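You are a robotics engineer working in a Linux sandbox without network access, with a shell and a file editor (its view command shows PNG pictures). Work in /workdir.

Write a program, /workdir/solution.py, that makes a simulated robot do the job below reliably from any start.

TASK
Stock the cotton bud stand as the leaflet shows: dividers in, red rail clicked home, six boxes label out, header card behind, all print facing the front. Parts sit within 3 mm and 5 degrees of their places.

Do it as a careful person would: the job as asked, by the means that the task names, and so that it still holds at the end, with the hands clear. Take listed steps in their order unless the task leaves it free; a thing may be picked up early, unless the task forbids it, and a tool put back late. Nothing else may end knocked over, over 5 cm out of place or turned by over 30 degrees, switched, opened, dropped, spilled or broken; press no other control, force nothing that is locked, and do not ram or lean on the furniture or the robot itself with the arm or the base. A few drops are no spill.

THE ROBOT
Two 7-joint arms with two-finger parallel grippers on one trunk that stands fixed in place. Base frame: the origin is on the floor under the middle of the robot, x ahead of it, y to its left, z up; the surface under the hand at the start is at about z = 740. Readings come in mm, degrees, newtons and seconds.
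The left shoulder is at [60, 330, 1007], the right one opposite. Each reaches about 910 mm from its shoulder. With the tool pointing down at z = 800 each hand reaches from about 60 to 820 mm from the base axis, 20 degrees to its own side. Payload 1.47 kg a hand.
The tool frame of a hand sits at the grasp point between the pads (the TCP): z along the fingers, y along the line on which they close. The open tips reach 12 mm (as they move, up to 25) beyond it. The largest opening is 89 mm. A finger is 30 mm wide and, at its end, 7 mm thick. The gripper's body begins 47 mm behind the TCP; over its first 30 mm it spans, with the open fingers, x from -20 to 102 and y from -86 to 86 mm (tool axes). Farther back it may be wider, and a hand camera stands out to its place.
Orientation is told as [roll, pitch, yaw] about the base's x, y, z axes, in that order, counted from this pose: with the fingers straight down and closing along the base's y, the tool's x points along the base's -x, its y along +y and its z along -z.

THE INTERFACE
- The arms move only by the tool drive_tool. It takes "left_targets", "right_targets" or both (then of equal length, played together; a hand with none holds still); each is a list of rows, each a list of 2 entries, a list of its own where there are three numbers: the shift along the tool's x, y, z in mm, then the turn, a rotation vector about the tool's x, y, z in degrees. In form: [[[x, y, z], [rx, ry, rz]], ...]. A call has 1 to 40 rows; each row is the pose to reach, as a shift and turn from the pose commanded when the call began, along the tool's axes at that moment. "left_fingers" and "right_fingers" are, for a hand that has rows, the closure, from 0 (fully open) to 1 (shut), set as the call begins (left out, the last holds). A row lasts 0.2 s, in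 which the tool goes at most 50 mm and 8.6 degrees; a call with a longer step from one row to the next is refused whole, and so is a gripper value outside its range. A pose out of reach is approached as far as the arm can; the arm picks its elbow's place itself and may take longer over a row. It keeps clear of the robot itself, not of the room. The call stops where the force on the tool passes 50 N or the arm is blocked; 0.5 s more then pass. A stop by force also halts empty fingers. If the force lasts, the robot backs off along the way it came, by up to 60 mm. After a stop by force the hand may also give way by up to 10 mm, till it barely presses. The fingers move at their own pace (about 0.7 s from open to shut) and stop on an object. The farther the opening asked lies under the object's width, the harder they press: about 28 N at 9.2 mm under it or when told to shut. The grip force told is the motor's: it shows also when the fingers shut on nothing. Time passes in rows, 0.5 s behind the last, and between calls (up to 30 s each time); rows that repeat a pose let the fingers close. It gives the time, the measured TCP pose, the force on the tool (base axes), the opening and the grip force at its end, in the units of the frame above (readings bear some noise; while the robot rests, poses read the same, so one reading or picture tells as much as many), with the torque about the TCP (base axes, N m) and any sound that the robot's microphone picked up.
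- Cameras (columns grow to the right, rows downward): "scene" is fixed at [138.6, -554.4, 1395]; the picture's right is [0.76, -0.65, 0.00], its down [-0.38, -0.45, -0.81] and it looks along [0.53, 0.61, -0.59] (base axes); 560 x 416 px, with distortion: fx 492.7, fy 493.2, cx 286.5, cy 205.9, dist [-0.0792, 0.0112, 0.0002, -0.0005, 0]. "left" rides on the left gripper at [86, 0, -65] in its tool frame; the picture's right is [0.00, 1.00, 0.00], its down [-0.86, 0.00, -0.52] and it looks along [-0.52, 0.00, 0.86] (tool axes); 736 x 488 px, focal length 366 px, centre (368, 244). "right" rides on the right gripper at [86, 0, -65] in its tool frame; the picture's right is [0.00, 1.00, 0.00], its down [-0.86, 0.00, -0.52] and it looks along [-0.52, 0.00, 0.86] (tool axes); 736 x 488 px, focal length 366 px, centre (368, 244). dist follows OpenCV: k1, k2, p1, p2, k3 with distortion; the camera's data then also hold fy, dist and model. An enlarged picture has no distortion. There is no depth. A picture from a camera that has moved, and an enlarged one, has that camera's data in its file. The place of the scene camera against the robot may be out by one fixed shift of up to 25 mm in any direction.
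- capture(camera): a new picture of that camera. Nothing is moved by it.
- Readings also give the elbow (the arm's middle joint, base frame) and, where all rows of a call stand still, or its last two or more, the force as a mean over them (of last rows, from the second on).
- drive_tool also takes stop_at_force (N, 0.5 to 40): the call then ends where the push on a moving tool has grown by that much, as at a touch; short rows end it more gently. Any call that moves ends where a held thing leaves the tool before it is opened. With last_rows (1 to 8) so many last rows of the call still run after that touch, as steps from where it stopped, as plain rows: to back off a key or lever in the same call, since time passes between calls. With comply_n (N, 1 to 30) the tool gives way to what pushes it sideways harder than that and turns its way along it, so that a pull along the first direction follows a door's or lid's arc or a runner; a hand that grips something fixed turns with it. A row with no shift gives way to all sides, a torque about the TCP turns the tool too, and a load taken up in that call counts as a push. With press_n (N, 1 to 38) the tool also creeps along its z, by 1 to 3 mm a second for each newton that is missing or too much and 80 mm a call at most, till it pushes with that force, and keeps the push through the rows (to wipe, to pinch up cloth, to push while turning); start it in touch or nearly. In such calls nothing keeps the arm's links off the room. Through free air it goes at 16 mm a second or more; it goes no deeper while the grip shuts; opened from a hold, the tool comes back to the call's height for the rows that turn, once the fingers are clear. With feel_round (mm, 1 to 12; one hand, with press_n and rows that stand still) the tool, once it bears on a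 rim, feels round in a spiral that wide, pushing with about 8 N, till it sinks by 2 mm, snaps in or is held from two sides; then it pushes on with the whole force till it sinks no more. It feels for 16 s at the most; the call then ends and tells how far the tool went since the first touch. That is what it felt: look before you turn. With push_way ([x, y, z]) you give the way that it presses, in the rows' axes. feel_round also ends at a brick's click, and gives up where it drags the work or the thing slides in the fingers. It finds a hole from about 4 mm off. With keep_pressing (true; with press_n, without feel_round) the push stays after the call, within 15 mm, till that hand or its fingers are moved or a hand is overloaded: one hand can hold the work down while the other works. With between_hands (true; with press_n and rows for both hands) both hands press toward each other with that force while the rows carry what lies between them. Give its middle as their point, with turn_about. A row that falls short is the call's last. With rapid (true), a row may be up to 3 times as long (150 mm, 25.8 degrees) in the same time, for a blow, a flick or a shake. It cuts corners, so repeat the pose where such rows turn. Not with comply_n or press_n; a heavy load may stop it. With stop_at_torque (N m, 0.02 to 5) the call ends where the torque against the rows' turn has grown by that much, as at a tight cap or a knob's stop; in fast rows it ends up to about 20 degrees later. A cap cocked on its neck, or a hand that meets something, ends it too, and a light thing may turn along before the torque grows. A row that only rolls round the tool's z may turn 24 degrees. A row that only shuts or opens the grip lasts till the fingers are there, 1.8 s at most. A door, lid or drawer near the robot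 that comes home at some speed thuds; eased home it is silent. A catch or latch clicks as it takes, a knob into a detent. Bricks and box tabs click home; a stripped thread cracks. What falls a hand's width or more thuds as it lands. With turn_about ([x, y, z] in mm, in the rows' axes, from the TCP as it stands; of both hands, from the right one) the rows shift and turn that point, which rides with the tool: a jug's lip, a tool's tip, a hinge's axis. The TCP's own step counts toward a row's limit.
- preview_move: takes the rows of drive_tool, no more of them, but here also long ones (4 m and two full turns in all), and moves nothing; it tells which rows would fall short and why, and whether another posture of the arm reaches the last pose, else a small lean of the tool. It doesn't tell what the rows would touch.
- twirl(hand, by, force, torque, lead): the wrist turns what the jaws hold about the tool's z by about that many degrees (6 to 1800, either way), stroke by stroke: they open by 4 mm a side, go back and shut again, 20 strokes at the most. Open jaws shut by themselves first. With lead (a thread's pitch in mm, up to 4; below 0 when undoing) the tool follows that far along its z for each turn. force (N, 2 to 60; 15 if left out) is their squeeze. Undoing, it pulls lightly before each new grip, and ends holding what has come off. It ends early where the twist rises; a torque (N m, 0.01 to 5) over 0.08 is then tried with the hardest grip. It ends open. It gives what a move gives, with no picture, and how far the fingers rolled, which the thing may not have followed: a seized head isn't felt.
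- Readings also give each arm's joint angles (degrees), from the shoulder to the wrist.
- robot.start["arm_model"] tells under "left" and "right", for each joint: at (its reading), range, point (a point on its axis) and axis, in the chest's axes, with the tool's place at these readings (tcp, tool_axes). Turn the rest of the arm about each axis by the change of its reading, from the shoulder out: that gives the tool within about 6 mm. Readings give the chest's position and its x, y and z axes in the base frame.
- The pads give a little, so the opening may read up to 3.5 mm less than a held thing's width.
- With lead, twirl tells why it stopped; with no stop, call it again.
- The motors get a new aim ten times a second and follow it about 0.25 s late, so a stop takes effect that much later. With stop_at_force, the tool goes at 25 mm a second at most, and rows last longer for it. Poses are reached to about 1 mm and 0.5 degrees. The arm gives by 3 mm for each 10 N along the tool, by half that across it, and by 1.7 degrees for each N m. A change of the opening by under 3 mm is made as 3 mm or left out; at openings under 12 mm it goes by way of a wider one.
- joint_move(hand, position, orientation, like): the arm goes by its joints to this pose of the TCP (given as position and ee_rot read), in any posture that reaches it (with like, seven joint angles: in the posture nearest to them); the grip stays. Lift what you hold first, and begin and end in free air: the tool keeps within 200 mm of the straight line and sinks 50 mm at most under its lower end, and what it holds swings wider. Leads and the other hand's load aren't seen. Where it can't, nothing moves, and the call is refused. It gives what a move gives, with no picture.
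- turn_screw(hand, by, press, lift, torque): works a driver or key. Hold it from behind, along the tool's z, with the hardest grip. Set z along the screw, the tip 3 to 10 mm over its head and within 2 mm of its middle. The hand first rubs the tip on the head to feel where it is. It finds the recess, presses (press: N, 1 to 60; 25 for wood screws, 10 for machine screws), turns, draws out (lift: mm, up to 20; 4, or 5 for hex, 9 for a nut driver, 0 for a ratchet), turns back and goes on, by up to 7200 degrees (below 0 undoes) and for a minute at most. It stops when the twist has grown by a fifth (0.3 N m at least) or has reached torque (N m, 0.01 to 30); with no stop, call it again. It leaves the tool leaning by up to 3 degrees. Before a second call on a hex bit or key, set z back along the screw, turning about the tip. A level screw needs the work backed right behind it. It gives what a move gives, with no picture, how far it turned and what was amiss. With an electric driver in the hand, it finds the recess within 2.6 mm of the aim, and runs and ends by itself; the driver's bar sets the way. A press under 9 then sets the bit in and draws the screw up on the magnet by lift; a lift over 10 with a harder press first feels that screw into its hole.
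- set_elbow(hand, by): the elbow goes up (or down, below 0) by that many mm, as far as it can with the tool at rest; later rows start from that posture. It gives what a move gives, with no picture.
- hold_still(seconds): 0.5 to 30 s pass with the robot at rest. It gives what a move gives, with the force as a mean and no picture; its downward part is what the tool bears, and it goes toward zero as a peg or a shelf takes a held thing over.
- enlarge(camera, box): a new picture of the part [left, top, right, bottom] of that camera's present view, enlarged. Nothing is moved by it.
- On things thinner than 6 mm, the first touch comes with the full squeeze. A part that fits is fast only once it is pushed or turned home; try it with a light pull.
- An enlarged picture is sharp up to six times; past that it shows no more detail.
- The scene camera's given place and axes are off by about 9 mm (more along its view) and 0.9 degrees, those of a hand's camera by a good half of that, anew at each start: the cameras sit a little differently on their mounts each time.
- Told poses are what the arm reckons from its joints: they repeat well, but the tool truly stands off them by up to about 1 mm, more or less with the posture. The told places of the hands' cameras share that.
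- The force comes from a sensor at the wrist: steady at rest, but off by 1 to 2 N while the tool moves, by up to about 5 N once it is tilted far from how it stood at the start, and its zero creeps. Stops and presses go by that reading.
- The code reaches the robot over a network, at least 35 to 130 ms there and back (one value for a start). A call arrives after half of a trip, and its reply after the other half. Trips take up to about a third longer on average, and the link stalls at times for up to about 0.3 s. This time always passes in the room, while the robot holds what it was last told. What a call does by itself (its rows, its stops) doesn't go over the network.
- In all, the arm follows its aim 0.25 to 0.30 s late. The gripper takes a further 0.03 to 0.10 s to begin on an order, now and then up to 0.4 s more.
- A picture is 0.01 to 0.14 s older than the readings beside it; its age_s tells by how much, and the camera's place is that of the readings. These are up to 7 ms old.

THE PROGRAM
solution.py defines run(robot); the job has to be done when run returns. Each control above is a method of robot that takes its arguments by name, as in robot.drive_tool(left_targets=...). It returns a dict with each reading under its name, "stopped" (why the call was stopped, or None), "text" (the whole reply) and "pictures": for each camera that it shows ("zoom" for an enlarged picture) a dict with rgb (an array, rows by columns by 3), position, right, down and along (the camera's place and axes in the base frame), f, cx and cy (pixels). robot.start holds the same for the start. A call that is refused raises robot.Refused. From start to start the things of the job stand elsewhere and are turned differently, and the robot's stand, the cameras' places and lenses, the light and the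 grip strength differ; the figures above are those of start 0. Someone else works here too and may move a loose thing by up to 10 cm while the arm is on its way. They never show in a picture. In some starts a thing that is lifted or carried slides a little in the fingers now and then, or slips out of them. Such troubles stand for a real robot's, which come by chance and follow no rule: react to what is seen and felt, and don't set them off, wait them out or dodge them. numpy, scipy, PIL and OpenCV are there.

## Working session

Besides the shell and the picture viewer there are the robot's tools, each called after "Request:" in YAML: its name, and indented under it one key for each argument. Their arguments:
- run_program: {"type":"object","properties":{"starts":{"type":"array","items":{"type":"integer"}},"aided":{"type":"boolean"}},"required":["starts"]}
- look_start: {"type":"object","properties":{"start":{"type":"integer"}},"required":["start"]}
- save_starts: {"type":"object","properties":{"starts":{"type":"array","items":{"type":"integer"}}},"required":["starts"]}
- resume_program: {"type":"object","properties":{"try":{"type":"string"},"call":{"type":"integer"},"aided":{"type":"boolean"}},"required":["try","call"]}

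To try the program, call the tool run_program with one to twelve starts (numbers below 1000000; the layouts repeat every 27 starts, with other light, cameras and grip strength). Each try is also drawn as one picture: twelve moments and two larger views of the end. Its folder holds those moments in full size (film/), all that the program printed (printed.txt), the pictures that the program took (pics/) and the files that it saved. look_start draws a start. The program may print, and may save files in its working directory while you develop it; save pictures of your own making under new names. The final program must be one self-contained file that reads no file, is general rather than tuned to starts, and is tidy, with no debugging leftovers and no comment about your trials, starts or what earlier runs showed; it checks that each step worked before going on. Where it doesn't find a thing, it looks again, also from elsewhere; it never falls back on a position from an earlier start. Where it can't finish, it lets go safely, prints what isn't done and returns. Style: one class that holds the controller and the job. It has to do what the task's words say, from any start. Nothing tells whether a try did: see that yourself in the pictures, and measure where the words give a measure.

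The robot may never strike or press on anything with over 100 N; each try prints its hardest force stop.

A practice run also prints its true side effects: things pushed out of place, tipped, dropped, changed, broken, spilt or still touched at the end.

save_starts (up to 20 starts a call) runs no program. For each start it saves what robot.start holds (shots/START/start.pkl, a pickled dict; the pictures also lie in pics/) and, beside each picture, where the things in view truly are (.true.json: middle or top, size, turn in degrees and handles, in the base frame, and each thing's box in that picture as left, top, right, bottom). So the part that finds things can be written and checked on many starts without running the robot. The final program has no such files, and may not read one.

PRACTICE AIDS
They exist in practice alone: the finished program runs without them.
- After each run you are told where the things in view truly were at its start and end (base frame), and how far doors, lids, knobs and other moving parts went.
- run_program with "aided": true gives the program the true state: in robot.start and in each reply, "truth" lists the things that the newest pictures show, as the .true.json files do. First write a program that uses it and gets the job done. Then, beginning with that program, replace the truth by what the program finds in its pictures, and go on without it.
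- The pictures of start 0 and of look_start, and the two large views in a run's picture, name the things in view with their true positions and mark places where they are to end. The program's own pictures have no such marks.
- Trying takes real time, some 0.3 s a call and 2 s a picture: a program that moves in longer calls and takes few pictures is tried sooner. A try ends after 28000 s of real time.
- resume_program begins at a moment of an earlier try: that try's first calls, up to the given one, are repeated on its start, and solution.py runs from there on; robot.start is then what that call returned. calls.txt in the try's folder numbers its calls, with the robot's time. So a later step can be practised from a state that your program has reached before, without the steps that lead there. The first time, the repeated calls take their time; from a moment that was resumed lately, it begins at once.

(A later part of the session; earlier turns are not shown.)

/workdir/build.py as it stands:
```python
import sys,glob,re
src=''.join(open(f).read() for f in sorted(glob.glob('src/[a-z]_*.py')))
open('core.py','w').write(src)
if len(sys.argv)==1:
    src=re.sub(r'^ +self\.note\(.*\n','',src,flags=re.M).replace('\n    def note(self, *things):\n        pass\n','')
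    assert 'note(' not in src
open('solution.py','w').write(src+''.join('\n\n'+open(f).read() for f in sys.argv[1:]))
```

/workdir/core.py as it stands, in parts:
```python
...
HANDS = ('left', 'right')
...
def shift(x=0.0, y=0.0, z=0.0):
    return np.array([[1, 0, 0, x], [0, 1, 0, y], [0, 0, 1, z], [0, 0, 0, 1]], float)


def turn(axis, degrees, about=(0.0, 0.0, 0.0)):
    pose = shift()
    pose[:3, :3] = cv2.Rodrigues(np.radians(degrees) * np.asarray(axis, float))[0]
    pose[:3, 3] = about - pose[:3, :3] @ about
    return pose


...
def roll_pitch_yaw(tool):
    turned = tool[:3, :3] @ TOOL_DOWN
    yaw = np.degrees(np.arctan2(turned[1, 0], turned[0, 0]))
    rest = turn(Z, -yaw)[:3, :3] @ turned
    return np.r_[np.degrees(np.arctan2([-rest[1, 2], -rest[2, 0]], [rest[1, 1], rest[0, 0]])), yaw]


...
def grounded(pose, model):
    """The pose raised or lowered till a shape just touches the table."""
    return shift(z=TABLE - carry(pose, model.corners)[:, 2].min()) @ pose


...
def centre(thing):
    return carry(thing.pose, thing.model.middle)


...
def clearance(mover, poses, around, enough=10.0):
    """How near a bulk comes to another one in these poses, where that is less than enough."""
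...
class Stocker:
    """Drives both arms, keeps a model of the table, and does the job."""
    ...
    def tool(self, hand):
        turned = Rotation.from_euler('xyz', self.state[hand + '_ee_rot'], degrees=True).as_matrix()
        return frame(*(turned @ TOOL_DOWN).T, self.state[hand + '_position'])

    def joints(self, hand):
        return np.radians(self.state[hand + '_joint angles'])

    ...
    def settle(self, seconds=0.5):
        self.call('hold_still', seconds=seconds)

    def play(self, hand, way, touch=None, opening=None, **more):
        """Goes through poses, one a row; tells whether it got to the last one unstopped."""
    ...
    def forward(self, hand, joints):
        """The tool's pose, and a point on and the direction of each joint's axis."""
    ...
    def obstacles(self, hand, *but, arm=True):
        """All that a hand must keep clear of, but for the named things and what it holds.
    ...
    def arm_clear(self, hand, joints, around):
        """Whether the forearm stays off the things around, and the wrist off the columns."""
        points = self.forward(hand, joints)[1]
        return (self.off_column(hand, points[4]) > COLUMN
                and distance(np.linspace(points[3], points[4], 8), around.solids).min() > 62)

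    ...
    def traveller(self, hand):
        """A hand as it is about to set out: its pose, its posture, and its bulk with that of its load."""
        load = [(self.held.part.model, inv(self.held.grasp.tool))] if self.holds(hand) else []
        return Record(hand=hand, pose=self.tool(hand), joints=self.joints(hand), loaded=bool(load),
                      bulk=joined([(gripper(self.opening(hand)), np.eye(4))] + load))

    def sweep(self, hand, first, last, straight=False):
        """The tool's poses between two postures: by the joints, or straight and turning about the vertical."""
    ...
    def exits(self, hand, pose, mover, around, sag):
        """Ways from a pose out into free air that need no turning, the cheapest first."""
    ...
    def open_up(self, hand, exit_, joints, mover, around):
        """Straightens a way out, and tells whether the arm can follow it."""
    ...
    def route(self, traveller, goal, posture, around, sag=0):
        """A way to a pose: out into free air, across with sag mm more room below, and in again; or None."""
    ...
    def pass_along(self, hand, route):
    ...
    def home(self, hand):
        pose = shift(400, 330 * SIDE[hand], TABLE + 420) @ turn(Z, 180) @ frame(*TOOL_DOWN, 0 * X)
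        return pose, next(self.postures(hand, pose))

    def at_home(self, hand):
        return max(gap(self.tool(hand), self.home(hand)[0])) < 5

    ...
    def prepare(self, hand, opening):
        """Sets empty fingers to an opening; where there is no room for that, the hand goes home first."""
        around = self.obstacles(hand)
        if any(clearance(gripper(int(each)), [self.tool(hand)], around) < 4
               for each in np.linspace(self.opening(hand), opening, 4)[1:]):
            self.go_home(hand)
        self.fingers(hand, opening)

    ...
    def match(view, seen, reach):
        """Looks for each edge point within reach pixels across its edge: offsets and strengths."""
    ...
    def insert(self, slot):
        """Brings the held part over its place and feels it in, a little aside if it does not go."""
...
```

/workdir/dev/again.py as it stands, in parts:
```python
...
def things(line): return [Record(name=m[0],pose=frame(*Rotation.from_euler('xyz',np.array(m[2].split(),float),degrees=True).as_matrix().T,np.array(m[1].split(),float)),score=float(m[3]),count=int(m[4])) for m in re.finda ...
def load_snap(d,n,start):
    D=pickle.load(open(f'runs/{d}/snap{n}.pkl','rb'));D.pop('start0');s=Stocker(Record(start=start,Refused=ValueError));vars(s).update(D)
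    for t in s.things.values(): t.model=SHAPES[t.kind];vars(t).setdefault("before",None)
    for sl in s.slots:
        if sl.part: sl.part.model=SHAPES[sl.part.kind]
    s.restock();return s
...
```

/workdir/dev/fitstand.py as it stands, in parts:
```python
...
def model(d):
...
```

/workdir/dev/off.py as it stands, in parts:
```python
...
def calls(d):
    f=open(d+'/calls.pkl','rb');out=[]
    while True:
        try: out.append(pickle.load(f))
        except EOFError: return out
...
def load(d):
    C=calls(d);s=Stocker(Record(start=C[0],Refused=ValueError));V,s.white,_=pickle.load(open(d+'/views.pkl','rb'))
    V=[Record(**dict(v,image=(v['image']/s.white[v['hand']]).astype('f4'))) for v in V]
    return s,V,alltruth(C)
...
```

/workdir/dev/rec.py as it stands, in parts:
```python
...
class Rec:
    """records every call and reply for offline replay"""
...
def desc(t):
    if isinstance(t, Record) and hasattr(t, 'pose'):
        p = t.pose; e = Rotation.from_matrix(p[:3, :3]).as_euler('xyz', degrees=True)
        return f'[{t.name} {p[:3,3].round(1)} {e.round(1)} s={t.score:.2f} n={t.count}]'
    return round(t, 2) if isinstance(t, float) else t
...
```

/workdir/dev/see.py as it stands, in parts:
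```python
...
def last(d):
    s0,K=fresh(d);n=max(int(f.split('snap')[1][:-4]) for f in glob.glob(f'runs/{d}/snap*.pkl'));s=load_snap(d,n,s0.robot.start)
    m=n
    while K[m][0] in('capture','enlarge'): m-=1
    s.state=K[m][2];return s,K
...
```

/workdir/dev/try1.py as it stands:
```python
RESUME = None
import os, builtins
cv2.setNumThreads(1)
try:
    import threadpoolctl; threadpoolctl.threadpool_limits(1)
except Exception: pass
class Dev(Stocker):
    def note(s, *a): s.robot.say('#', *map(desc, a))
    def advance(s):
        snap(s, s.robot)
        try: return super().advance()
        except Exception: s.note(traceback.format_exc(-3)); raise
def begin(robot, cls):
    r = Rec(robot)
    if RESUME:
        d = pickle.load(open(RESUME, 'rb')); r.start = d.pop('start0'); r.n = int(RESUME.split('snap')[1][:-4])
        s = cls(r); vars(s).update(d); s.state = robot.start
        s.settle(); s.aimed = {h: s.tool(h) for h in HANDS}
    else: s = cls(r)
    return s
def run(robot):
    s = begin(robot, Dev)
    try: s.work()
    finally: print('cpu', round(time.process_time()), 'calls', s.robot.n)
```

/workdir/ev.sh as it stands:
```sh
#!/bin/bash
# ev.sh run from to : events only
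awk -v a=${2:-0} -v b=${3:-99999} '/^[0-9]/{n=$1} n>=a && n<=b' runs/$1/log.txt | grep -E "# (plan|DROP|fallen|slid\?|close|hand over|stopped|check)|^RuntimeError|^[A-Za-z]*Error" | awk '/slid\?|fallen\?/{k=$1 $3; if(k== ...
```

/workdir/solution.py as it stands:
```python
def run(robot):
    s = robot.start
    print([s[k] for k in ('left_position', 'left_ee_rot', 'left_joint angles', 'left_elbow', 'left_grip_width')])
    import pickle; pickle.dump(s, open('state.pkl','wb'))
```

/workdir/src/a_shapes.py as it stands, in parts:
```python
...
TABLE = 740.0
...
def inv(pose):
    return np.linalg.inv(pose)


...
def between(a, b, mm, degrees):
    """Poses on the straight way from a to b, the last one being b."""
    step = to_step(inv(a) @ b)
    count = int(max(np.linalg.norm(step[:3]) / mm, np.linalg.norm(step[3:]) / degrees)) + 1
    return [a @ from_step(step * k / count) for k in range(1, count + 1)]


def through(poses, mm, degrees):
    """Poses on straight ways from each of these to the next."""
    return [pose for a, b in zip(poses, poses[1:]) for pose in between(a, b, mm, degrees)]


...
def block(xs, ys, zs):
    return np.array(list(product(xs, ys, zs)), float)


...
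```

```bash
cd /workdir && cat > /tmp/scan.py <<'E'
import glob,re,ast
n=0;neg=0
for f in sorted(glob.glob('runs/0[3-5]*/log.txt')):
    n+=1; last={}; out=[]; anyneg=False
    for l in open(f):
        m=re.match(r'(\d+)\s+(drive_tool|joint_move) (left|right) .* q (\[.*?\]) .* w ([\d.]+) ([\d.]+)',l)
        if not m: continue
        q=ast.literal_eval(m[4]); h=m[3]
        if q[5]<0: anyneg=True
        if h in last and m[2]=='drive_tool' and (last[h][5]*q[5]<0 or abs(q[4])>125>=abs(last[h][4])): out.append((m[1],last[h][4:],q[4:]))
        last[h]=q
    neg+=anyneg
    if out: print(f.split('/')[1],out[:4])
print(n,neg)
E
python /tmp/scan.py | cut -c1-260 | tail -60; cat dev/off.py dev/again.py | head -70
```

```text
031_start10 [('104', [-15, 8, 16], [5, -2, -4]), ('111', [14, -4, -11], [-38, 12, 38])]
032_start48 [('407', [-43, -21, 27], [-44, 64, -57])]
033_start1 [('513', [2, -4, 8], [2, 54, -74])]
033_start16 [('502', [38, -69, -1], [-24, 59, -36])]
034_start63 [('490', [20, -7, -35], [-2, 59, -72])]
034_start72 [('404', [-12, -11, 5], [-26, 63, -64])]
034_start73 [('378', [-14, -12, 4], [-27, 61, -60])]
035_start20 [('375', [16, -31, -8], [-40, 58, -58])]
035_start27 [('132', [-41, -2, 54], [-40, 4, 52])]
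035_start54 [('131', [-37, 5, 48], [-46, -4, 59]), ('282', [-13, 50, -37], [-47, -51, -73]), ('317', [-62, -46, -42], [-14, 98, 15])]
035_start74 [('393', [40, -18, 149], [-6, 56, 112])]
036_start28 [('536', [-63, -70, -4], [62, 69, 94])]
036_start31 [('406', [-121, 25, 153], [-131, 27, 161])]
036_start35 [('508', [-14, -7, -81], [-15, 1, -80])]
036_start36 [('578', [-9, -17, -1], [-23, 111, -1]), ('698', [12, -7, -26], [-7, 59, -70])]
036_start37 [('105', [-15, 8, 15], [6, -2, -5]), ('113', [2, -1, 3], [-19, 9, 23]), ('466', [29, 1, -29], [34, -1, -34]), ('473', [59, -2, -56], [22, 3, -23])]
036_start39 [('138', [-65, -1, -115], [-54, 3, -127])]
037_start46 [('444', [-9, -12, -1], [-24, 59, -61])]
037_start47 [('371', [-94, -4, 93], [-35, 61, -56])]
038_start45 [('362', [0, 13, -1], [-1, -8, -5]), ('365', [-1, -4, -5], [-1, 3, -5]), ('483', [-8, -11, 0], [-25, 63, -65])]
039_start45 [('378', [-15, -12, 7], [-30, 64, -63])]
043_start83 [('140', [-8, 4, 21], [-7, -3, 22]), ('150', [-8, -1, 22], [-8, 2, 22])]
044_start75 [('432', [-78, -14, 57], [-42, 62, -57])]
044_start77 [('374', [53, 4, -63], [62, -3, -76]), ('377', [55, -1, -68], [52, 4, -62])]
044_start87 [('103', [20, 9, -19], [42, -1, -43]), ('107', [42, -1, -42], [102, 1, -97]), ('109', [102, 1, -97], [68, -1, -64]), ('110', [68, -1, -64], [8, 7, -15])]
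044_start90 [('386', [-1, -6, -14], [-14, 60, -66])]
044_start91 [('104', [-14, 8, 14], [8, -2, -7]), ('112', [4, -1, 1], [-18, 9, 22]), ('398', [-60, -10, 52], [-38, 71, -60])]
044_start93 [('129', [-19, 6, 25], [-23, -2, 29]), ('134', [-23, -3, 29], [-23, 2, 29])]
044_start94 [('286', [-2, 64, -108], [136, -75, -39])]
045_start100 [('386', [-47, -30, -3], [-91, 57, -40])]
045_start104 [('153', [9, 22, -11], [-14, -3, 33])]
045_start87 [('168', [-43, 6, 46], [-55, -2, 60]), ('173', [-55, -3, 61], [-50, 2, 54]), ('545', [-55, -20, 42], [-1, 64, -77])]
045_start99 [('110', [4, 3, -3], [4, -1, -4]), ('112', [4, -1, -4], [4, 3, -3])]
046_start113 [('132', [-20, -1, 28], [-20, 3, 27])]
047_start101 [('501', [50, -17, 141], [-8, 56, 110])]
047_start102 [('1524', [-46, -22, 28], [-9, 54, -70])]
047_start118 [('108', [-22, 10, 30], [10, -1, -9]), ('115', [11, -3, -10], [0, 2, 1]), ('452', [-51, -17, 40], [-4, 61, -74])]
047_start119 [('398', [41, -27, -15], [37, 101, 0])]
047_start96 [('308', [-74, -34, -5], [22, 100, 20])]
047_start99 [('111', [3, 4, -3], [3, -1, -3]), ('113', [3, -1, -3], [3, 4, -2]), ('493', [-15, -4, 7], [-2, 58, -75])]
048_start122 [('499', [2, -4, 3], [-11, 63, -75])]
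048_start125 [('182', [-60, 31, -26], [55, -35, -2])]
048_start126 [('486', [-15, -9, 13], [-26, 64, -66])]
048_start127 [('466', [61, 1, 119], [82, -1, 98]), ('468', [82, -1, 98], [66, 2, 116])]
048_start128 [('382', [48, -13, -36], [17, 58, -79])]
048_start129 [('402', [-43, -21, 27], [-6, 53, -72])]
049_start135 [('136', [-86, -1, 96], [-75, 3, 83])]
053_start145 [('108', [-16, 8, 16], [5, -2, -4]), ('451', [-39, -17, 30], [-12, 60, -75])]
053_start150 [('191', [-58, -75, 7], [61, 45, -125])]
054_start149 [('523', [15, -3, -8], [-4, 65, -80])]
055_start153 [('109', [3, 3, -3], [4, -1, -3]), ('111', [4, -1, -3], [3, 3, -3]), ('410', [-18, -7, 11], [-26, 62, -64])]
055_start154 [('429', [49, 1, -50], [60, -1, -60])]
055_start155 [('407', [42, -17, -31], [-25, 58, -60])]
055_start156 [('473', [-42, -22, 26], [-5, 52, -72])]
055_start157 [('398', [73, -4, -86], [65, 1, -73])]
176 72
import sys,time,pickle;sys.path.insert(0,'.')
from core import *
np.set_printoptions(precision=2,suppress=True,linewidth=200)
def calls(d):
    f=open(d+'/calls.pkl','rb');out=[]
    while True:
        try: out.append(pickle.load(f))
        except EOFError: return out
def alltruth(C):
    T={}
    for c in [C[0]]+[c[2] for c in C[1:]]:
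        for t in (c.get('truth') if isinstance(c,dict) else None) or []: T[t['name'],tuple(t['centre'])]=t
    return list(T.values())
def load(d):
    C=calls(d);s=Stocker(Record(start=C[0],Refused=ValueError));V,s.white,_=pickle.load(open(d+'/views.pkl','rb'))
    V=[Record(**dict(v,image=(v['image']/s.white[v['hand']]).astype('f4'))) for v in V]
    return s,V,alltruth(C)
def desc(t):
    p=t.pose;e=Rotation.from_matrix(p[:3,:3]).as_euler('xyz',degrees=True)
    return f'{t.name} {p[:3,3].round(1)} {e.round(1)} s={t.score:.2f} n={t.count}'
def draw(s,view,things,scale=1):
    im=np.clip(view.image*s.white[view.hand],0,255).astype('u1')[:,:,::-1].copy();im=cv2.resize(im,None,fx=scale,fy=scale,interpolation=cv2.INTER_CUBIC)
    sol=np.vstack([solids_of(things),view.hands])
    for t in things:
        seen=s.sight(t,view,sol);k=s.framed(view,seen.pixels)
        if not k.any(): continue
        seen=Record(**{a:b[k] for a,b in vars(seen).items()});o,w=s.match(view,seen,2)
        for p,g in zip(seen.pixels,(np.abs(o)<1)&(w>.02)): cv2.circle(im,tuple(((p+.5)*scale-.5).round().astype(int).tolist()),1 if scale>1 else 0,(0,255,0) if g else (0,0,255),-1)
    return im
def restore(d,snapfile,base=None):
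    """a Stocker as in a snapshot, and the calls by their number"""
    C=calls('runs/'+d);D=pickle.load(open('runs/'+snapfile,'rb'));s=Stocker(Record(start=D.pop('start0'),Refused=ValueError));vars(s).update(D)
    first=int(open(f'runs/{d}/log.txt').readline().split()[0])
    L=[l for l in open(f'runs/{d}/log.txt') if l[0].isdigit() and l.split()[1]!='#']
    return s,{int(l.split()[0]):c for l,c in zip(L,C[1:])}
def view_at(s,K,n):
    name,kw,r=K[n];m=n
    while K[m][0] in('capture','enlarge'): m-=1
    s.state=K[m][2];start=s.robot.start
    s.robot=Record(start=start,capture=lambda **k:r,enlarge=lambda **k:r,Refused=ValueError)
    return s.picture(kw['camera'],None if name=='capture' else np.eye(3))
def fresh(d):
    C=calls('runs/'+d);s=Stocker(Record(start=C[0],Refused=ValueError))
    L=[l for l in open(f'runs/{d}/log.txt') if l[0].isdigit() and l.split()[1]!='#']
    return s,{int(l.split()[0]):c for l,c in zip(L,C[1:])}
def shots(K,a=0,b=9999): return [n for n in K if a<=n<=b and K[n][0] in('capture','enlarge')]
import glob
def drops(): return sorted(glob.glob('runs/*/drop*.pkl'),key=lambda f:(f.split('/')[1],int(f.split('drop')[1][:-4])))
def drop(f):
    D=pickle.load(open(f.replace('drop','snap'),'rb'));s=Stocker(Record(start=D.pop('start0'),Refused=ValueError));vars(s).update(D)
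    V,name,T=pickle.load(open(f,'rb'))
    for v in V: v.image=v.image.astype('f4')
    for t in s.things.values(): t.model=SHAPES[t.kind];t.sought=0;t.missed=()
    for sl in s.slots:
        if sl.part: sl.part.model=SHAPES[sl.part.kind]
    s.restock()
    return s,V,s.things[name],T
def rgb(s,v): return np.clip(v.image*s.white[v.hand],0,255).astype('u1')[:,:,::-1].copy()
"""python -m dev.again KINDS WHAT runs... : repeats the logged close looks / measurements / checks with the present code"""
from dev.off import *
import re
T=r'\[([a-z0-9 ]+?) \[([^]]*)\] \[([^]]*)\] s=([\d.]+) n=(\d+)\]'
def things(line): return [Record(name=m[0],pose=frame(*Rotation.from_euler('xyz',np.array(m[2].split(),float),degrees=True).as_matrix().T,np.array(m[1].split(),float)),score=float(m[3]),count=int(m[4])) for m in re.findall(T,line)]
def load_snap(d,n,start):
    D=pickle.load(open(f'runs/{d}/snap{n}.pkl','rb'));D.pop('start0');s=Stocker(Record(start=start,Refused=ValueError));vars(s).update(D)
    for t in s.things.values(): t.model=SHAPES[t.kind];vars(t).setdefault("before",None)
    for sl in s.slots:
        if sl.part: sl.part.model=SHAPES[sl.part.kind]
    s.restock();return s
def each(d,kinds,what):
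```

```bash
cd /workdir && cat dev/planall.py | head -40; sed -n 52,215p src/a_shapes.py | grep -n -A22 "^def \(clearance\|in_free_air\|through\|between\)"; grep -n -A22 "^def \(clearance\|in_free_air\)" src/a_shapes.py; ls -d runs/*start138 runs/*start147 runs/*start120 runs/*start111 runs/*start93
```

```text
from dev.world import *
from dev.mock import mock
for n in map(int,sys.argv[1:]):
    s=world(n);t0=time.time();out=mock(s)
    try:
        for slot in s.slots: s.fill(slot)
    except RuntimeError as e: out.append(f'FAIL {e}')
    print(n,round(time.time()-t0),' '.join(o.split()[-1] if o.startswith('take') else '' if o.startswith('IN') else f'[{o[:22]}]' for o in out),flush=True)
51:def between(a, b, mm, degrees):
52-    """Poses on the straight way from a to b, the last one being b."""
53-    step = to_step(inv(a) @ b)
54-    count = int(max(np.linalg.norm(step[:3]) / mm, np.linalg.norm(step[3:]) / degrees)) + 1
55-    return [a @ from_step(step * k / count) for k in range(1, count + 1)]
56-
57-
58:def through(poses, mm, degrees):
59-    """Poses on straight ways from each of these to the next."""
60-    return [pose for a, b in zip(poses, poses[1:]) for pose in between(a, b, mm, degrees)]
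61-
62-
63-def levelled(pose):
64-    """The nearest pose that stands upright on the table."""
65-    return shift(*pose[:2, 3], TABLE) @ turn(Z, np.degrees(np.arctan2(pose[1, 0], pose[0, 0])))
66-
67-
68-def upright(pose):
69-    """The pose of a plate that no longer leans to either face."""
70-    return pose @ turn(X, -np.degrees(np.arctan2(pose[2, 1], pose[2, 2])))
71-
72-
73-def grounded(pose, model):
74-    """The pose raised or lowered till a shape just touches the table."""
75-    return shift(z=TABLE - carry(pose, model.corners)[:, 2].min()) @ pose
76-
77-
78-def moved(thing, move=np.eye(4), **changes):
79-    """A copy of a thing, or of any record with a pose."""
80-    return Record(**{**vars(thing), 'pose': move @ thing.pose, **changes})
--
127:def clearance(mover, poses, around, enough=10.0):
128-    """How near a bulk comes to another one in these poses, where that is less than enough."""
129-    placed = np.vstack([carry(pose, mover.rims) for pose in poses])
130-    low, high = placed.min(0) - enough, placed.max(0) + enough
131-    normals = around.solids[..., :3]
132-    apart = (normals @ (low + high) - np.abs(normals) @ (high - low)) / 2 + around.solids[..., 3]
133-    solids = around.solids[(apart < 0).all(1)]
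134-    rims = around.rims[((around.rims > low) & (around.rims < high)).all(1)]
135-    least = min(distance(placed, solids).min(), enough)
136-    if len(rims) and least > 0:
137-        least = min(least, distance(np.vstack([carry(inv(pose), rims) for pose in poses]), mover.solids).min())
138-    return least
139-
140-
141:def in_free_air(mover, pose, around, room, sag):
142-    """Whether a bulk has so much room all round, even if it hangs lower by sag."""
143-    return all(clearance(mover, [shift(z=-drop) @ pose], around, room) >= room for drop in {0, sag})
144-
145-
146-def hidden(points, eye, solids):
147-    """Which points a solid hides from the eye."""
148-    planes = solids.transpose(1, 0, 2).reshape(-1, 4)
149-    start = (planes[:, :3] @ points.T + planes[:, 3:] + 0.3).astype(np.float32)
150-    rate = (planes[:, :3] @ eye + planes[:, 3] + 0.3).astype(np.float32)[:, None] - start
151-    crossing = -start / np.where(np.abs(rate) < 1e-6, 1e-6, rate)
152-    enters = np.where(rate < 0, crossing, 0).reshape(8, len(solids), len(points)).max(0)
153-    leaves = np.where(rate < 0, 1, crossing).reshape(8, len(solids), len(points)).min(0)
154-    return (np.maximum(enters, 0) < np.minimum(leaves, 1)).any(0)
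155-
156-
157-def edge(a, b, outward, colour=GREY, sides=(ANY, ANY), ridge=False):
158-    """A line on a thing: a step in colour, or a ridge; sides are the normals of the faces that meet in it."""
159-    return Record(a=np.array(a, float), b=np.array(b, float), outward=outward, colour=colour,
160-                  sides=sides, ridge=ridge)
161-
162-
163-def imprint(points, beside, normal, colour):
178:def clearance(mover, poses, around, enough=10.0):
179-    """How near a bulk comes to another one in these poses, where that is less than enough."""
180-    placed = np.vstack([carry(pose, mover.rims) for pose in poses])
181-    low, high = placed.min(0) - enough, placed.max(0) + enough
182-    normals = around.solids[..., :3]
183-    apart = (normals @ (low + high) - np.abs(normals) @ (high - low)) / 2 + around.solids[..., 3]
184-    solids = around.solids[(apart < 0).all(1)]
185-    rims = around.rims[((around.rims > low) & (around.rims < high)).all(1)]
186-    least = min(distance(placed, solids).min(), enough)
187-    if len(rims) and least > 0:
188-        least = min(least, distance(np.vstack([carry(inv(pose), rims) for pose in poses]), mover.solids).min())
189-    return least
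190-
191-
192:def in_free_air(mover, pose, around, room, sag):
193-    """Whether a bulk has so much room all round, even if it hangs lower by sag."""
194-    return all(clearance(mover, [shift(z=-drop) @ pose], around, room) >= room for drop in {0, sag})
195-
196-
197-def hidden(points, eye, solids):
198-    """Which points a solid hides from the eye."""
199-    planes = solids.transpose(1, 0, 2).reshape(-1, 4)
200-    start = (planes[:, :3] @ points.T + planes[:, 3:] + 0.3).astype(np.float32)
201-    rate = (planes[:, :3] @ eye + planes[:, 3] + 0.3).astype(np.float32)[:, None] - start
202-    crossing = -start / np.where(np.abs(rate) < 1e-6, 1e-6, rate)
203-    enters = np.where(rate < 0, crossing, 0).reshape(8, len(solids), len(points)).max(0)
204-    leaves = np.where(rate < 0, 1, crossing).reshape(8, len(solids), len(points)).min(0)
205-    return (np.maximum(enters, 0) < np.minimum(leaves, 1)).any(0)
206-
207-
208-def edge(a, b, outward, colour=GREY, sides=(ANY, ANY), ridge=False):
209-    """A line on a thing: a step in colour, or a ridge; sides are the normals of the faces that meet in it."""
210-    return Record(a=np.array(a, float), b=np.array(b, float), outward=outward, colour=colour,
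211-                  sides=sides, ridge=ridge)
212-
213-
214-def imprint(points, beside, normal, colour):
runs/044_start93
runs/046_start111
runs/047_start120
runs/049_start138
runs/053_start147
```

```bash
cd /workdir && cat src/d_finding.py
```

```text
    # ---- Finding things ----

    @staticmethod
    def thing(kind, pose=np.eye(4), name=None, rest=None):
        """A thing that stands on the table, or in a rest."""
        lean = 2.0 if kind in ('divider', 'card', 'rail') else 0.15
        return Record(name=name or kind, kind=kind, model=SHAPES[kind], pose=pose, rest=rest, lost=False,
                      astray=False, before=None, sought=0, count=0, score=0.0, pivot=np.zeros(3),
                      slack=np.array([10, 10, 0.5, lean, 0.15, 5]))

    def group(self, thing):
        """A thing, and with it the rest that it is or stands in, and what else stands in that."""
        rest = thing.rest or thing.name
        return [thing] + [other for other in self.things.values()
                          if other is not thing and rest in (other.name, other.rest)]

    def warm(self, view, points, within):
        """Which points lie, in the view, within so many mm of something wooden, red or yellow."""
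        if 'warm' not in view.maps:
            red, _, blue = cv2.split(cv2.blur(view.image, (3, 3)))
            cool = (red - blue < 0.11 * (red + blue + 0.2)).astype(np.uint8)
            view.maps['warm'] = cv2.distanceTransform(cool, cv2.DIST_L2, 3)
        pixels, depth = self.project(view, points)
        framed = self.framed(view, pixels)
        u, v = (pixels * framed[:, None]).astype(int).T
        return framed & (view.maps['warm'][v, u] < within * view.f / depth)

    def search(self, group, views, area, yaws, mark=None, tries=12):
        """Finds copies of a group of things that stands at the origin, in an area of the table.

        A mark (height, mm) narrows the search to where warm colour shows that near the group's axis.
        """
        hits, plane, known = [], shift(z=TABLE), self.screens(group)
        group = [moved(thing, plane) for thing in group]
        for x, y in product(*(np.arange(low, high, 100) for low, high in area)):
            places = block(np.arange(x, x + 100, 4.0), np.arange(y, y + 100, 4.0), [TABLE + 40])
            aside = [(np.abs(self.project(v, places.mean(0))[0] / v.centre - 1).max(), i) for i, v in enumerate(views)]
            seeing = [views[i] for off, i in sorted(aside)[:2] if off < 1.1]
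            places = places[distance(places - 32 * Z, known) > 0]
            if mark and seeing:
                places[:, 2] = TABLE + mark[0]
                places = places[np.any([self.warm(view, places, mark[1]) for view in seeing], axis=0)]
            if seeing and len(places):
                hits += self.scan(group, seeing, plane, places[:, :2], yaws, 4)
        for view in views:
            view.maps.clear()
        found = [[moved(thing, move) for thing in group] for _, move in sorted(hits, key=lambda hit: -hit[0])[:tries]]
        for copies in found:
            self.fit(copies, views, (6, 4, 3, 2, 2))
        return sorted(found, key=lambda copies: -sum(thing.score for thing in copies))

    def refine(self, group, views, span=9, twist=4, plane=None):
        """Copies of things that stand together, moved by up to span mm if the views show them better so."""
        step = max(1.5, span / 25)
        hits = self.scan(group, views, levelled(group[0].pose) if plane is None else plane, grid(span, step),
                         np.linspace(-twist, twist, 9 if twist < 10 else 25), step, self.screens(group))
        results = []
        for move, bonus in [(np.eye(4), 0.04)] + [(move, 0) for _, move in hits[:2]]:
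            copies = [moved(thing, move, slack=np.minimum(thing.slack, (1, 3, 3, 3, 3, 2))) for thing in group]
            self.fit(copies, views, (7, 5, 3, 2, 2))
            results.append((sum(copy.count * (copy.score + bonus - 0.5) for copy in copies), copies))
        return self.seat(max(results, key=lambda result: result[0])[1], views)

    def lengthwise(self, group, views):
        """A rail's long edges fit anywhere along it; moves it and its rest to where their ends fit too."""
        places, copies = np.outer(np.arange(-130, 131, 2), (1, 0)), []
        for thing in group:
            solids = np.vstack([self.screens(group), solids_of(other for other in group if other is not thing)])
            copies.append(moved(thing, self.scan([thing], views, thing.pose, places, [0], 2, solids)[0][1]))
        self.fit(copies, views, (3, 2, 2))
        return copies if sum(new.score - old.score for new, old in zip(copies, group)) > 0.03 else group

    def seat(self, group, views):
        """Fits once more the parts of a group that stand in a rest, now with their feet in its slots."""
        group = self.lengthwise(group, views) if 'rail' in group[0].kind and len(views) > 1 else group
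        rests = {thing.name: thing for thing in group}
        parts = [thing for thing in group if thing.rest in rests]
        for part in parts:
            rest = rests[part.rest].pose
            own = inv(rest) @ part.pose
            slot = np.sign(own[1, 3]) * REST_SLOT * (part.rest == 'card rest')
            twist = np.degrees(np.arctan(own[1, 0] / own[0, 0]))
            top = carry(part.pose, part.model.corners.max(0) * Z)
            part.pose = upright(rest @ turn(Z, -twist, (own[0, 3], slot, 0)) @ shift(y=slot - own[1, 3]) @ own)
            _, aside, high = carry(inv(part.pose), top)
            part.pose = part.pose @ turn(X, -np.degrees(np.arctan2(aside, high)))
            part.slack = part.slack * (1, 0, 1, 1, 1, 0) + (0, 0.2, 0, 0, 0, 0.1)
        if parts:
            self.fit(group, views, (3, 2, 2))
            for part in parts:
                part.slack = part.slack * (1, 0, 1, 1, 1, 0) + (0, 10, 0, 0, 0, 5)
        return group

    def calibrate(self, hand, views):
        """Corrects where a camera sits on its hand, from views of the stand; tells if that worked."""
        stand = self.thing('stand', levelled(self.things['stand'].pose))
        stand.slack[2] = 0.3
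        hints = [self.scan([stand], [view], stand.pose, grid(28, 2), np.arange(-4, 4.1), 2)[0][1]
                 for view in views]
        correction = self.fit([stand], views, (10, 8, 6, 5, 4, 3, 2, 2), hints=hints)[0].common
        if stand.score < 0.8:
            return False
        self.things['stand'] = stand
        self.mount[hand] = self.mount[hand] @ correction
        return True

    def overview(self):
        """Views of the whole table from both hands, from other places after each setback."""
        views = []
        for hand, (ahead, aside, back) in product(HANDS, ((650, 190, (150, -60)), (640, 450, (80, 50)))):
            target = np.array([ahead, aside * SIDE[hand], TABLE])
            eye = target + (-back[0] - 70 * (self.setbacks % 3), (60 * (self.setbacks % 2) - back[1]) * SIDE[hand], 500)
            views.append(self.look(hand, target, eye))
        return views

    def find_stand(self, views):
        """Finds the stand, in each camera's views apart, as the cameras do not agree yet."""
        found = []
        for own in ([view for view in views if view.hand == hand] for hand in HANDS):
            for stand, in self.search([self.thing('stand')], own, ((500, 860), (-200, 300)),
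                                      np.arange(-125, -54, 2.5), tries=3):
                self.fit([stand], own, (7, 5, 3, 2, 2), [(5, 1)] * len(own))
                found += [stand] * bool(stand.score > 0.8)
        if not found:
            raise RuntimeError('the stand is not to be seen')
        self.things['stand'] = max(found, key=lambda stand: (stand.score - 0.7) * stand.count)

    def calibrate_hands(self):
        middle = carry(self.things['stand'].pose, (0, 0, 40))
        for hand in HANDS:
            places = (-110, (-110, 60, 260)), (-35, (-40, -20, 290)), (35, (-160, 120, 230)), (110, (-80, 20, 270))
            if hand not in self.calibrated:
                views = [self.look(hand, middle, middle + np.multiply(eye, (1, SIDE[hand], 1)), spin)
                         for spin, eye in places]
                if not self.calibrate(hand, views):
                    raise RuntimeError(f'the {hand} camera does not show the stand well')
                self.calibrated.append(hand)
                self.watch(hand)

    def watch(self, hand):
        """Puts a hand beside the stand, out of the other one's way, with the stand in its view."""
        middle = carry(self.things['stand'].pose, (0, 0, 50))
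        back, aside, up = ((230, 330, 310), (290, 290, 270), (170, 350, 350))[self.setbacks // 2 % 3]
        self.aim(hand, middle, middle + (-back, aside * SIDE[hand], up), 180)
        if self.opening(hand) < 80 and not self.holds(hand):
            self.fingers(hand, FULL_OPENING)

    def find_parts(self, views):
        """Finds the leaflet, the rests and the parts."""
        def best(group, area, yaws, mark=None, tries=12, least=0.7):
            found = self.search(group, views, area, yaws, mark, tries)
            if not found or found[0][-1].score < least:
                raise RuntimeError(f'the {group[-1].name} is not to be seen')
            self.things.update({thing.name: thing for thing in self.seat(found[0], views)})

        area, (x, y) = ((360, 960), (-560, 740)), self.things['stand'].pose[:2, 3]
        best([self.thing('leaflet')], ((x + 150, x + 350), (y - 130, y + 170)), np.arange(-110, -69, 4), None, 4, 0.45)
        boxes = []
        for box, in self.search([self.thing('box', shift(-20))], views, area, np.arange(0, 360, 12), (76, 4), 30):
            if box.score > 0.65 and distance(centre(box), solids_of(boxes + [self.things['stand']])) > 15:
                boxes.append(moved(box, name=f'box {len(boxes) + 1}'))
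        if len(boxes) < 6:
            raise RuntimeError('not all boxes are to be seen')
        self.things.update({box.name: box for box in boxes[:6]})
        for kind, name, pose, yaws, mark, least in (
                ('rail', 'rail', shift(z=5), np.arange(-180, 0, 2), (20, 8), 0.7),
                ('card', 'card', shift(0, REST_SLOT, 6), np.arange(0, 360, 4), (30, 35), 0.7),
                ('divider', 'right divider', shift(z=6), np.arange(0, 360, 5), (30, 15), 0.4)):
            group = [self.thing(kind + ' rest'), self.thing(kind, pose, name, kind + ' rest')]
            best(group, area, yaws, mark, least=least)
            self.things[name].pose = self.right_way_round(self.things[name], views, 1.0)
        slot = self.things['card rest'].pose @ shift(0, -REST_SLOT, 6)
        self.orient('left', self.thing('divider', slot, 'left divider', 'card rest'), views)
        self.orient('right', self.things['right divider'], views)

    def either_way(self, divider, views):
        """Copies of a divider, fitted as it is and turned end for end; the one that shows better comes first."""
        copies = [self.refine([moved(divider, pose=divider.pose @ turn(Z, yaw))], views, 3, 1)[0] for yaw in (0, 180)]
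        return sorted(copies, key=lambda copy: -copy.score)

    def orient(self, hand, divider, views):
        """Notes which end of a divider is the high one; where the views leave a doubt, it looks at its face."""
        inward = divider.pose[:3, 1] * np.sign(divider.pose[1, 1]) * -SIDE[hand]
        for aside in (0, 180, 260):
            if aside:
                self.watch(OTHER[hand])
                views = views + [self.look(hand, centre(divider), centre(divider) + aside * inward + 330 * Z, 180)]
            better, worse = self.either_way(divider, views)
            if better.score > max(0.7, worse.score + 0.15):
                self.things[divider.name] = better
                return
        raise RuntimeError(f'the {divider.name} is not to be seen')

    def take_stock(self):
        self.things = {}
        views = self.overview()
        self.find_stand(views)
        self.calibrate_hands()
        for view in views:
            view.camera = view.tool @ self.mount[view.hand]
        self.find_parts(views)
        left, right = self.things['card rest'].pose[1, 3] + 140, self.things['divider rest'].pose[1, 3] - 75
        self.fences = [block((280, 1200), (left, 1200), (TABLE, TABLE + 140)),
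                       block((280, 1200), (-1200, right), (TABLE, TABLE + 110))]
        self.surveyed = True
        self.note(*self.things.values())
```

```bash
cd /workdir && export OMP_NUM_THREADS=1 OPENBLAS_NUM_THREADS=1; ls runs/049_start138/snap*; cat > dev/t165.py <<'E'
from dev.again import *
import glob
def scene():
    d='049_start138'
    C=calls('runs/'+d)
    snaps=sorted(int(f.split('snap')[1][:-4]) for f in glob.glob(f'runs/{d}/snap*.pkl'))
    for n in snaps:
        s=load_snap(d,n,C[0])
        if sum(sl.sits is not None for sl in s.slots)==6: break
    st=pickle.load(open('runs/057_start165/state.pkl','rb'))
    s.state=st; s.aimed={h:s.tool(h) for h in HANDS}
    boxes=sorted((t for t in s.things.values() if t.kind=='box'),key=lambda t:np.linalg.norm(centre(t)[:2]-(520,220)))
    b=boxes[0]
    s.lay(b,grounded(shift(359,240,793)@turn(Z,90)@turn(Y,90)@shift(*-b.model.middle),b.model))
    return s
if __name__=='__main__':
    s=scene()
    for t in s.things.values(): print(desc(t))
    h='left';tr=s.traveller(h);ar=s.obstacles(h)
    print(clearance(tr.bulk,[tr.pose],ar,80))
    for e in islice(s.exits(h,tr.pose,tr.bulk,ar,0),8): print(e.cost,e.end,s.open_up(h,e,tr.joints,tr.bulk,ar))
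    print(s.route(tr,*s.home(h),ar))
E
python -m dev.t165
```

```text
runs/049_start138/snap0.pkl
runs/049_start138/snap110.pkl
runs/049_start138/snap147.pkl
runs/049_start138/snap186.pkl
runs/049_start138/snap214.pkl
runs/049_start138/snap243.pkl
runs/049_start138/snap273.pkl
runs/049_start138/snap305.pkl
runs/049_start138/snap338.pkl
runs/049_start138/snap371.pkl
runs/049_start138/snap408.pkl
runs/049_start138/snap415.pkl
runs/049_start138/snap46.pkl
runs/049_start138/snap82.pklTraceback (most recent call last):
  File "<frozen runpy>", line 203, in _run_module_as_main
  File "<frozen runpy>", line 88, in _run_code
  File "/workdir/dev/t165.py", line 17, in <module>
    s=scene()
  File "/workdir/dev/t165.py", line 8, in scene
    s=load_snap(d,n,C[0])
  File "/workdir/dev/again.py", line 11, in load_snap
    s.restock();return s
    ~~~~~~~~~^^
  File "/workdir/core.py", line 2174, in restock
    self.things['stand'].model = stocked(parts)
    ~~~~~~~~~~~^^^^^^^^^
KeyError: 'stand'
```

```bash
cd /workdir && export OMP_NUM_THREADS=1 OPENBLAS_NUM_THREADS=1; sed -i 's/for n in snaps:/for n in snaps[1:]:/' dev/t165.py; python -m dev.t165
```

```text
stand [633.7 -50.3 739.6] [  0.2  -0.  -89.2] s=0.98 n=2971
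leaflet [873.7 -62.8 740.1] [ -0.1  -0.  -88.9] s=0.86 n=189
box 2 [799.9 216.1 740.3] [ 0.1 -0.  31.4] s=0.86 n=808
box 4 [359.  202.  793.5] [-90.  90.   0.] s=0.00 n=0
box 5 [ 502.8 -301.1  740. ] [-0.1 -0.  64.1] s=0.83 n=457
rail rest [457.6 -36.8 739.5] [  0.    0.  -81.3] s=0.84 n=282
card rest [680.2 382.7 739.7] [ 0.  -0.  16.3] s=0.86 n=272
card [778.  432.9 771.4] [ -0.3 -15.5  16.4] s=0.84 n=134
divider rest [ 742.2 -439.2  740. ] [ -0.1   0.  -29.8] s=0.87 n=253
8.046957
44.34365272517541 [445.09 241.58 836.4 ] False
62.711395089105714 [444.52 271.57 836.4 ] False
62.711395089105714 [445.67 211.58 836.4 ] False
64.83548196279483 [445.09 241.58 868.4 ] False
70.51966857910156 [415.1 241.  884.4] False
84.98313879959142 [475.09 242.15 852.4 ] False
109.84139292783289 [443.94 301.56 868.4 ] False
109.84139292783289 [446.25 181.59 868.4 ] False
None<frozen runpy>:88: UserWarning: Gimbal lock detected. Setting third angle to zero since it is not possible to uniquely determine all angles.
```

```bash
cd /workdir && export OMP_NUM_THREADS=1 OPENBLAS_NUM_THREADS=1; python - <<'E'
from dev.sub import *
between('b','    def go_home(self, hand):','    def prepare(self, hand, opening):','''    def unwind(self, hand):
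        """Raises a low hand by the arm's joints, as straight moves may run those into their limits."""
        mover, around, first = self.traveller(hand).bulk, self.obstacles(hand), self.joints(hand)
        least = min(clearance(mover, [self.tool(hand)], around) - 2, 8)
        offset, step = self.aimed[hand] @ inv(self.forward(hand, first)[0]), (0, 0.25, -0.25)
        ends = np.clip(first + block(step, step, [0], step, [0], step, [0]), *self.arms[hand].limits.T)
        for last in sorted(ends, key=lambda joints: abs(self.forward(hand, joints)[0][2, 3] - TABLE - 330)):
            tools = through([offset @ tool for tool in self.sweep(hand, first, last)], 10, 4)
            if ((tools[-1] - tools[0])[2, 3] > 20 and clearance(mover, tools, around) >= least
                    and self.arm_clear(hand, last, around)):
                self.play(hand, tools, touch=8)
                return

    def go_home(self, hand):
        """Takes a hand up and to its own side, if there is a route."""
        for _ in range(2):
            route = not self.at_home(hand) and self.route(self.traveller(hand), *self.home(hand), self.obstacles(hand))
            if route:
                self.pass_along(hand, route)
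            elif self.tool(hand)[2, 3] < TABLE + 300:
                self.unwind(hand)

''')
E
grep -n -A6 "^def block" src/a_shapes.py; cat runs/056_start174/printed.txt; python build.py dev/rec.py dev/try1.py
```

```text
138:def block(xs, ys, zs):
139-    return np.array(list(product(xs, ys, zs)), float)
140-
141-
142-def grid(span, step):
143-    steps = np.arange(-round(span / step), round(span / step) + 1) * step
144-    return np.array(list(product(steps, steps)), float)
Setback: the left divider is not where it was.
Setback: the left divider is not to be found.
Setback: the left divider is not to be found.
Setback: the left hand did not get through.
Setback: the fingers did not close on the left divider.
Setback: the fingers did not close on the left divider.
Setback: the left divider is not where it was.
Setback: the left hand did not get through.
Not done: divider, rail, box, box, box, box, box, box, card
```

```bash
cd /workdir && export OMP_NUM_THREADS=1 OPENBLAS_NUM_THREADS=1; python - <<'E'
from dev.sub import *
sub('a','''def block(xs, ys, zs):
    return np.array(list(product(xs, ys, zs)), float)''','''def block(*values):
    """All points with one of these values on each axis."""
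    return np.array(list(product(*values)), float)''')
sub('a','''    return np.array(list(product(steps, steps)), float)''','''    return block(steps, steps)''')
E
python build.py dev/rec.py dev/try1.py; python - <<'E' 2>&1 | grep -v Gimbal
from dev.t165 import *
s=scene();h='left'
def play(hand,tools,**k):
    print('play',len(tools),tools[0][:3,3],tools[-1][:3,3],roll_pitch_yaw(tools[-1]))
s.play=play
s.unwind(h)
E
cat > /tmp/tail165.py <<'E'
import sys; sys.path.insert(0,'/workdir')
def run(robot):
    import pickle
    r=Rec(robot); D=pickle.load(open('/tmp/scene165.pkl','rb')); r.start=D.pop('start0')
    s=Stocker(r); vars(s).update(D); s.state=robot.start; s.settle(); s.aimed={h:s.tool(h) for h in HANDS}
    s.go_home('left'); print(s.at_home('left'), s.state['left_joint angles'])
E
python - <<'E' 2>&1 | grep -v Gimbal
from dev.t165 import *
s=scene()
pickle.dump(dict({k: v for k, v in vars(s).items() if k not in ('robot', 'troubles', 'state')}, start0=s.robot.start), open('/tmp/scene165.pkl','wb'))
E
cp /tmp/scene165.pkl dev/scene165.pkl; sed -i 's#/tmp/scene165#/workdir/dev/scene165#' /tmp/tail165.py; python build.py dev/rec.py /tmp/tail165.py
```

```text
play 20 [421.71 241.79 840.65] [537.71 260.45 956.35] [  -0.7    -8.51 -176.69]
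```

Request:
resume_program:
  try: "056_start165"
  call: 344
  aided: true

```text
start 165: the program ran to its end; ended at 704 s after 6 calls; force stops 0; side effects: none; picture: runs/059_start165/film.png
truly, at the start (base frame, mm): cotton bud stand middle [633.0, -50.0, 780.0], turned -89.0 degrees; lane divider middle [685.0, 366.0, 798.0], turned 16.0 degrees; lane divider middle [742.0, -439.0, 798.0], turned -30.0 degrees; header card middle [674.0, 405.0, 841.0], turned 16.0 degrees; new bud box middle [476.0, 215.0, 778.0], turned -83.0 degrees; new bud box middle [563.0, 227.0, 778.0], turned 72.0 degrees; new bud box middle [800.0, 216.0, 778.0], turned 31.0 degrees; new bud box middle [503.0, -302.0, 778.0], turned 64.0 degrees; new bud box middle [606.0, -354.0, 778.0], turned -86.0 degrees; new bud box middle [695.0, -299.0, 778.0], turned -109.0 degrees; price rail middle [459.0, -37.0, 761.0], turned -81.0 degrees; rail rest middle [459.0, -37.0, 747.0], turned -81.0 degrees; card rest middle [680.0, 385.0, 755.0], turned 16.0 degrees
truly, at the end (base frame, mm): cotton bud stand middle [633.0, -50.0, 780.0], turned -89.0 degrees; lane divider middle [630.0, 7.0, 798.0], turned 1.0 degrees; lane divider middle [633.0, -107.0, 799.0], turned 1.0 degrees; header card middle [753.0, 427.0, 863.0], turned 16.0 degrees; new bud box middle [656.0, 66.0, 844.0], turned -89.0 degrees; new bud box middle [359.0, 240.0, 793.0], turned 166.0 degrees; new bud box middle [800.0, 216.0, 778.0], turned 31.0 degrees; new bud box middle [503.0, -302.0, 778.0], turned 64.0 degrees; new bud box middle [660.0, -164.0, 844.0], turned -89.0 degrees; new bud box middle [658.0, -51.0, 844.0], turned -89.0 degrees; price rail middle [563.0, -52.0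, 762.0], turned -89.0 degrees
True [-0.3, -24.0, 0.1, 108.3, 0.2, 95.3, -0.3]
```

```bash
cd /workdir && cut -c1-200 runs/059_start165/log.txt; python build.py dev/rec.py dev/try1.py
```

```text
1   hold_still 
2   drive_tool left t 696.6 [537.1, 260.1, 956.8] [-0.5, -8.6, -176.8] q [-9, 48, 39, 58, 155, -90, -153] F [0.5, 0.2, -0.1] w 65.1 0.0  
3   joint_move left t 698.4 [743.8, 340.8, 1105.3] [3.1, 57.2, -159.1] q [-7, 31, 30, 70, 116, -44, -116] F [1.2, 0.0, -0.8] w 65.1 0.1  
4   joint_move left t 700.2 [767.2, 232.3, 1320.7] [44.7, 82.9, -152.7] q [-7, 13, 23, 83, 76, 2, -76] F [1.0, -0.5, 0.2] w 65.1 0.1  
5   joint_move left t 702.0 [628.5, 163.9, 1272.4] [15.1, 51.6, 155.9] q [-9, -6, 16, 95, 40, 50, -39] F [0.6, -0.2, 0.3] w 65.1 0.1  
6   joint_move left t 703.8 [399.6, 330.8, 1160.4] [0.2, 0.4, 180.0] q [0, -24, 0, 108, 0, 95, 0] F [0.5, 0.3, -0.2] w 65.1 0.0  
```

Request:
run_program:
  starts: [174]
  aided: true

```text
start 174: the program ran to its end; ended at 866 s after 414 calls; force stops 0; side effects: none; picture: runs/060_start174/film.png
truly, at the start (base frame, mm): cotton bud stand middle [643.0, 145.0, 780.0], turned -96.0 degrees; lane divider middle [608.0, 525.0, 798.0], turned 1.0 degrees; lane divider middle [712.0, -262.0, 798.0], turned 1.0 degrees; header card middle [607.0, 565.0, 841.0], turned 1.0 degrees; new bud box middle [544.0, 424.0, 778.0], turned -81.0 degrees; new bud box middle [635.0, 432.0, 778.0], turned 90.0 degrees; new bud box middle [719.0, 420.0, 778.0], turned -80.0 degrees; new bud box middle [509.0, -119.0, 778.0], turned 76.0 degrees; new bud box middle [614.0, -157.0, 778.0], turned -89.0 degrees; new bud box middle [777.0, -116.0, 778.0], turned -84.0 degrees; price rail middle [460.0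, 140.0, 761.0], turned -94.0 degrees; large wash carton middle [400.0, 828.0, 807.0], turned -96.0 degrees; price card middle [290.0, 830.0, 776.0], turned 180.0 degrees; price card rest middle [290.0, 830.0, 751.0], turned -180.0 degrees; rail rest middle [460.0, 140.0, 747.0], turned -94.0 degrees; almond tester middle [520.0, -385.0, 792.0], turned -10.0 degrees
truly, at the end (base frame, mm): cotton bud stand middle [643.0, 145.0, 780.0], turned -96.0 degrees; lane divider middle [648.0, 202.0, 799.0], turned -5.0 degrees; lane divider middle [637.0, 88.0, 799.0], turned -5.0 degrees; header card middle [717.0, 138.0, 871.0], turned -96.0 degrees; new bud box middle [679.0, 258.0, 844.0], turned -96.0 degrees; new bud box middle [656.0, 27.0, 844.0], turned -96.0 degrees; new bud box middle [668.0, 142.0, 844.0], turned -96.0 degrees; new bud box middle [610.0, 263.0, 796.0], turned -96.0 degrees; new bud box middle [598.0, 149.0, 796.0], turned -95.0 degrees; new bud box middle [589.0, 35.0, 796.0], turned -95.0 degrees; price rail middle [574.0, 152.0, 762.0], turned -96.0 degrees; almond tester middle [520.0, -385.0, 792.0], turned -10.0 degrees; wild fig tester middle [605.0, -375.0, 792.0], turned -78.0 degrees; almond ticket middle [480.0, -535.0, 771.0], turned -90.0 degrees
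The stand is stocked.
cpu 183 calls 414
```

```bash
cd /workdir && awk '$4!="drive_tool" && $4!="joint_move" && $4!="hold_still" {printf "%s:%s ", $1,$2}' runs/056_start174/calls.txt; echo; ls runs/056_start174/pics | grep png | tr '\n' ' '; ls runs/056_start174/film; tail -1 runs/056_start174/calls.txt; W=150 ./ev.sh 060_start174 46 140
```

```text
4:5.8 7:8.4 10:13.2 13:15.8 16:24.3 19:27.7 24:36.9 28:41.1 34:54.2 37:58.5 41:64.5 45:68.5 52:109.7 62:130.8 63:130.9 67:135.5 68:135.6 80:158.3 81:158.4 90:175.2 103:201.3 104:201.4 110:211.9 118:226.2 121:229.4 126:238.8 129:241.9 132:244.3 135:247.8 151:306.9 154:310.1 159:319.5 163:323.6 166:327.0 169:330.4 186:389.7 189:392.9 194:402.2 198:406.4 201:409.6 204:413.1 212:447.6 216:452.9 221:463.1 224:466.8 227:470.9 230:473.5 237:504.1 241:512.5 245:516.6 248:520.2 252:527.6 257:538.3 269:567.7 282:592.9 296:615.7 303:628.8 306:631.9 311:641.4 314:644.6 317:647.0 320:650.3 340:711.3 343:714.4 348:724.0 351:727.8 354:731.3 357:734.0 
000_left.png 000_right.png 000_scene.png 005_left.png 008_left.png 012_right.png 015_right.png 019_left.png 022_left.png 029_left.png 034_left.png 042_right.png 045_right.png 050_right.png 055_right.png 065_right.png 078_right.png 079_zoom.png 083_right.png 084_zoom.png 099_right.png 100_zoom.png 111_left.png 126_left.png 127_zoom.png 134_left.png 143_left.png 146_left.png 152_left.png 155_left.png 158_left.png 162_left.png 181_left.png 184_left.png 190_left.png 194_left.png 197_left.png 200_left.png 219_left.png 223_left.png 228_left.png 232_left.png 235_left.png 239_left.png 248_left.png 252_left.png 258_left.png 261_left.png 264_left.png 267_left.png 275_left.png 279_left.png 283_left.png 287_left.png 291_left.png 296_left.png 309_left.png 323_left.png 338_left.png 345_left.png 348_left.png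 353_left.png 357_left.png 360_left.png 363_left.png 384_left.png 387_left.png 393_left.png 396_left.png 399_left.png 402_left.png 00_0s.png
01_31s.png
02_61s.png
03_110s.png
04_138s.png
05_175s.png
06_235s.png
07_301s.png
08_392s.png
09_493s.png
10_643s.png
11_767s.png
365 767.3 s joint_move
48 # plan right divider right 1.54 42 4 [-35.92 0. 53.2 180. 0. 0. ]
53 # close look [right divider [712.7 -263.7 745.2] [-0.2 -0.1 0.8] s=0.88 n=75] [divider rest [712. -263.7 739.8] [-0. -0. 0.8] s=0.91 n=51]
74 # stopped 0.91 [0.48 0.17 1.04 -0.09 -0.2 0.16]
79 # check [right divider [637.3 87. 745.9] [-0. -0. -5.5] s=0.92 n=163] [0.18 -0.12 -0.05 0.02 0. 0.11] 0.0
79 # plan card left 1.1 42 4 [0. 0. 172.61 180. 0. 0. ]
88 # close look [card [606.9 564.1 745.7] [0.5 0. 1.3] s=0.78 n=54] [card rest [608. 543.4 739.8] [0. -0. 1.4] s=0.91 n=50] [left divider [606.5 524. 
100 # plan left divider left 3.14 34 4 [-33.19 0. 61. 173.87 0. 46.59]
106 # close look [left divider [608. 522.4 745.8] [0.1 0. 1.3] s=0.95 n=88] [card rest [607.4 542.2 739.8] [0. -0. 1.3] s=0.85 n=29] [card [715.2 564.
130 # stopped 0.36 [0.1 -0.34 0.29 -0.02 0.12 0.23]
135 # check [left divider [648. 201.7 745.6] [0. 0.1 -5.5] s=0.91 n=155] [0.36 -0.12 -0.08 -0.02 0.09 0.14] 0.0
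135 # plan rail left 1.99 15 6 [0. 0. 41.72 180. 0. 0. ]
```

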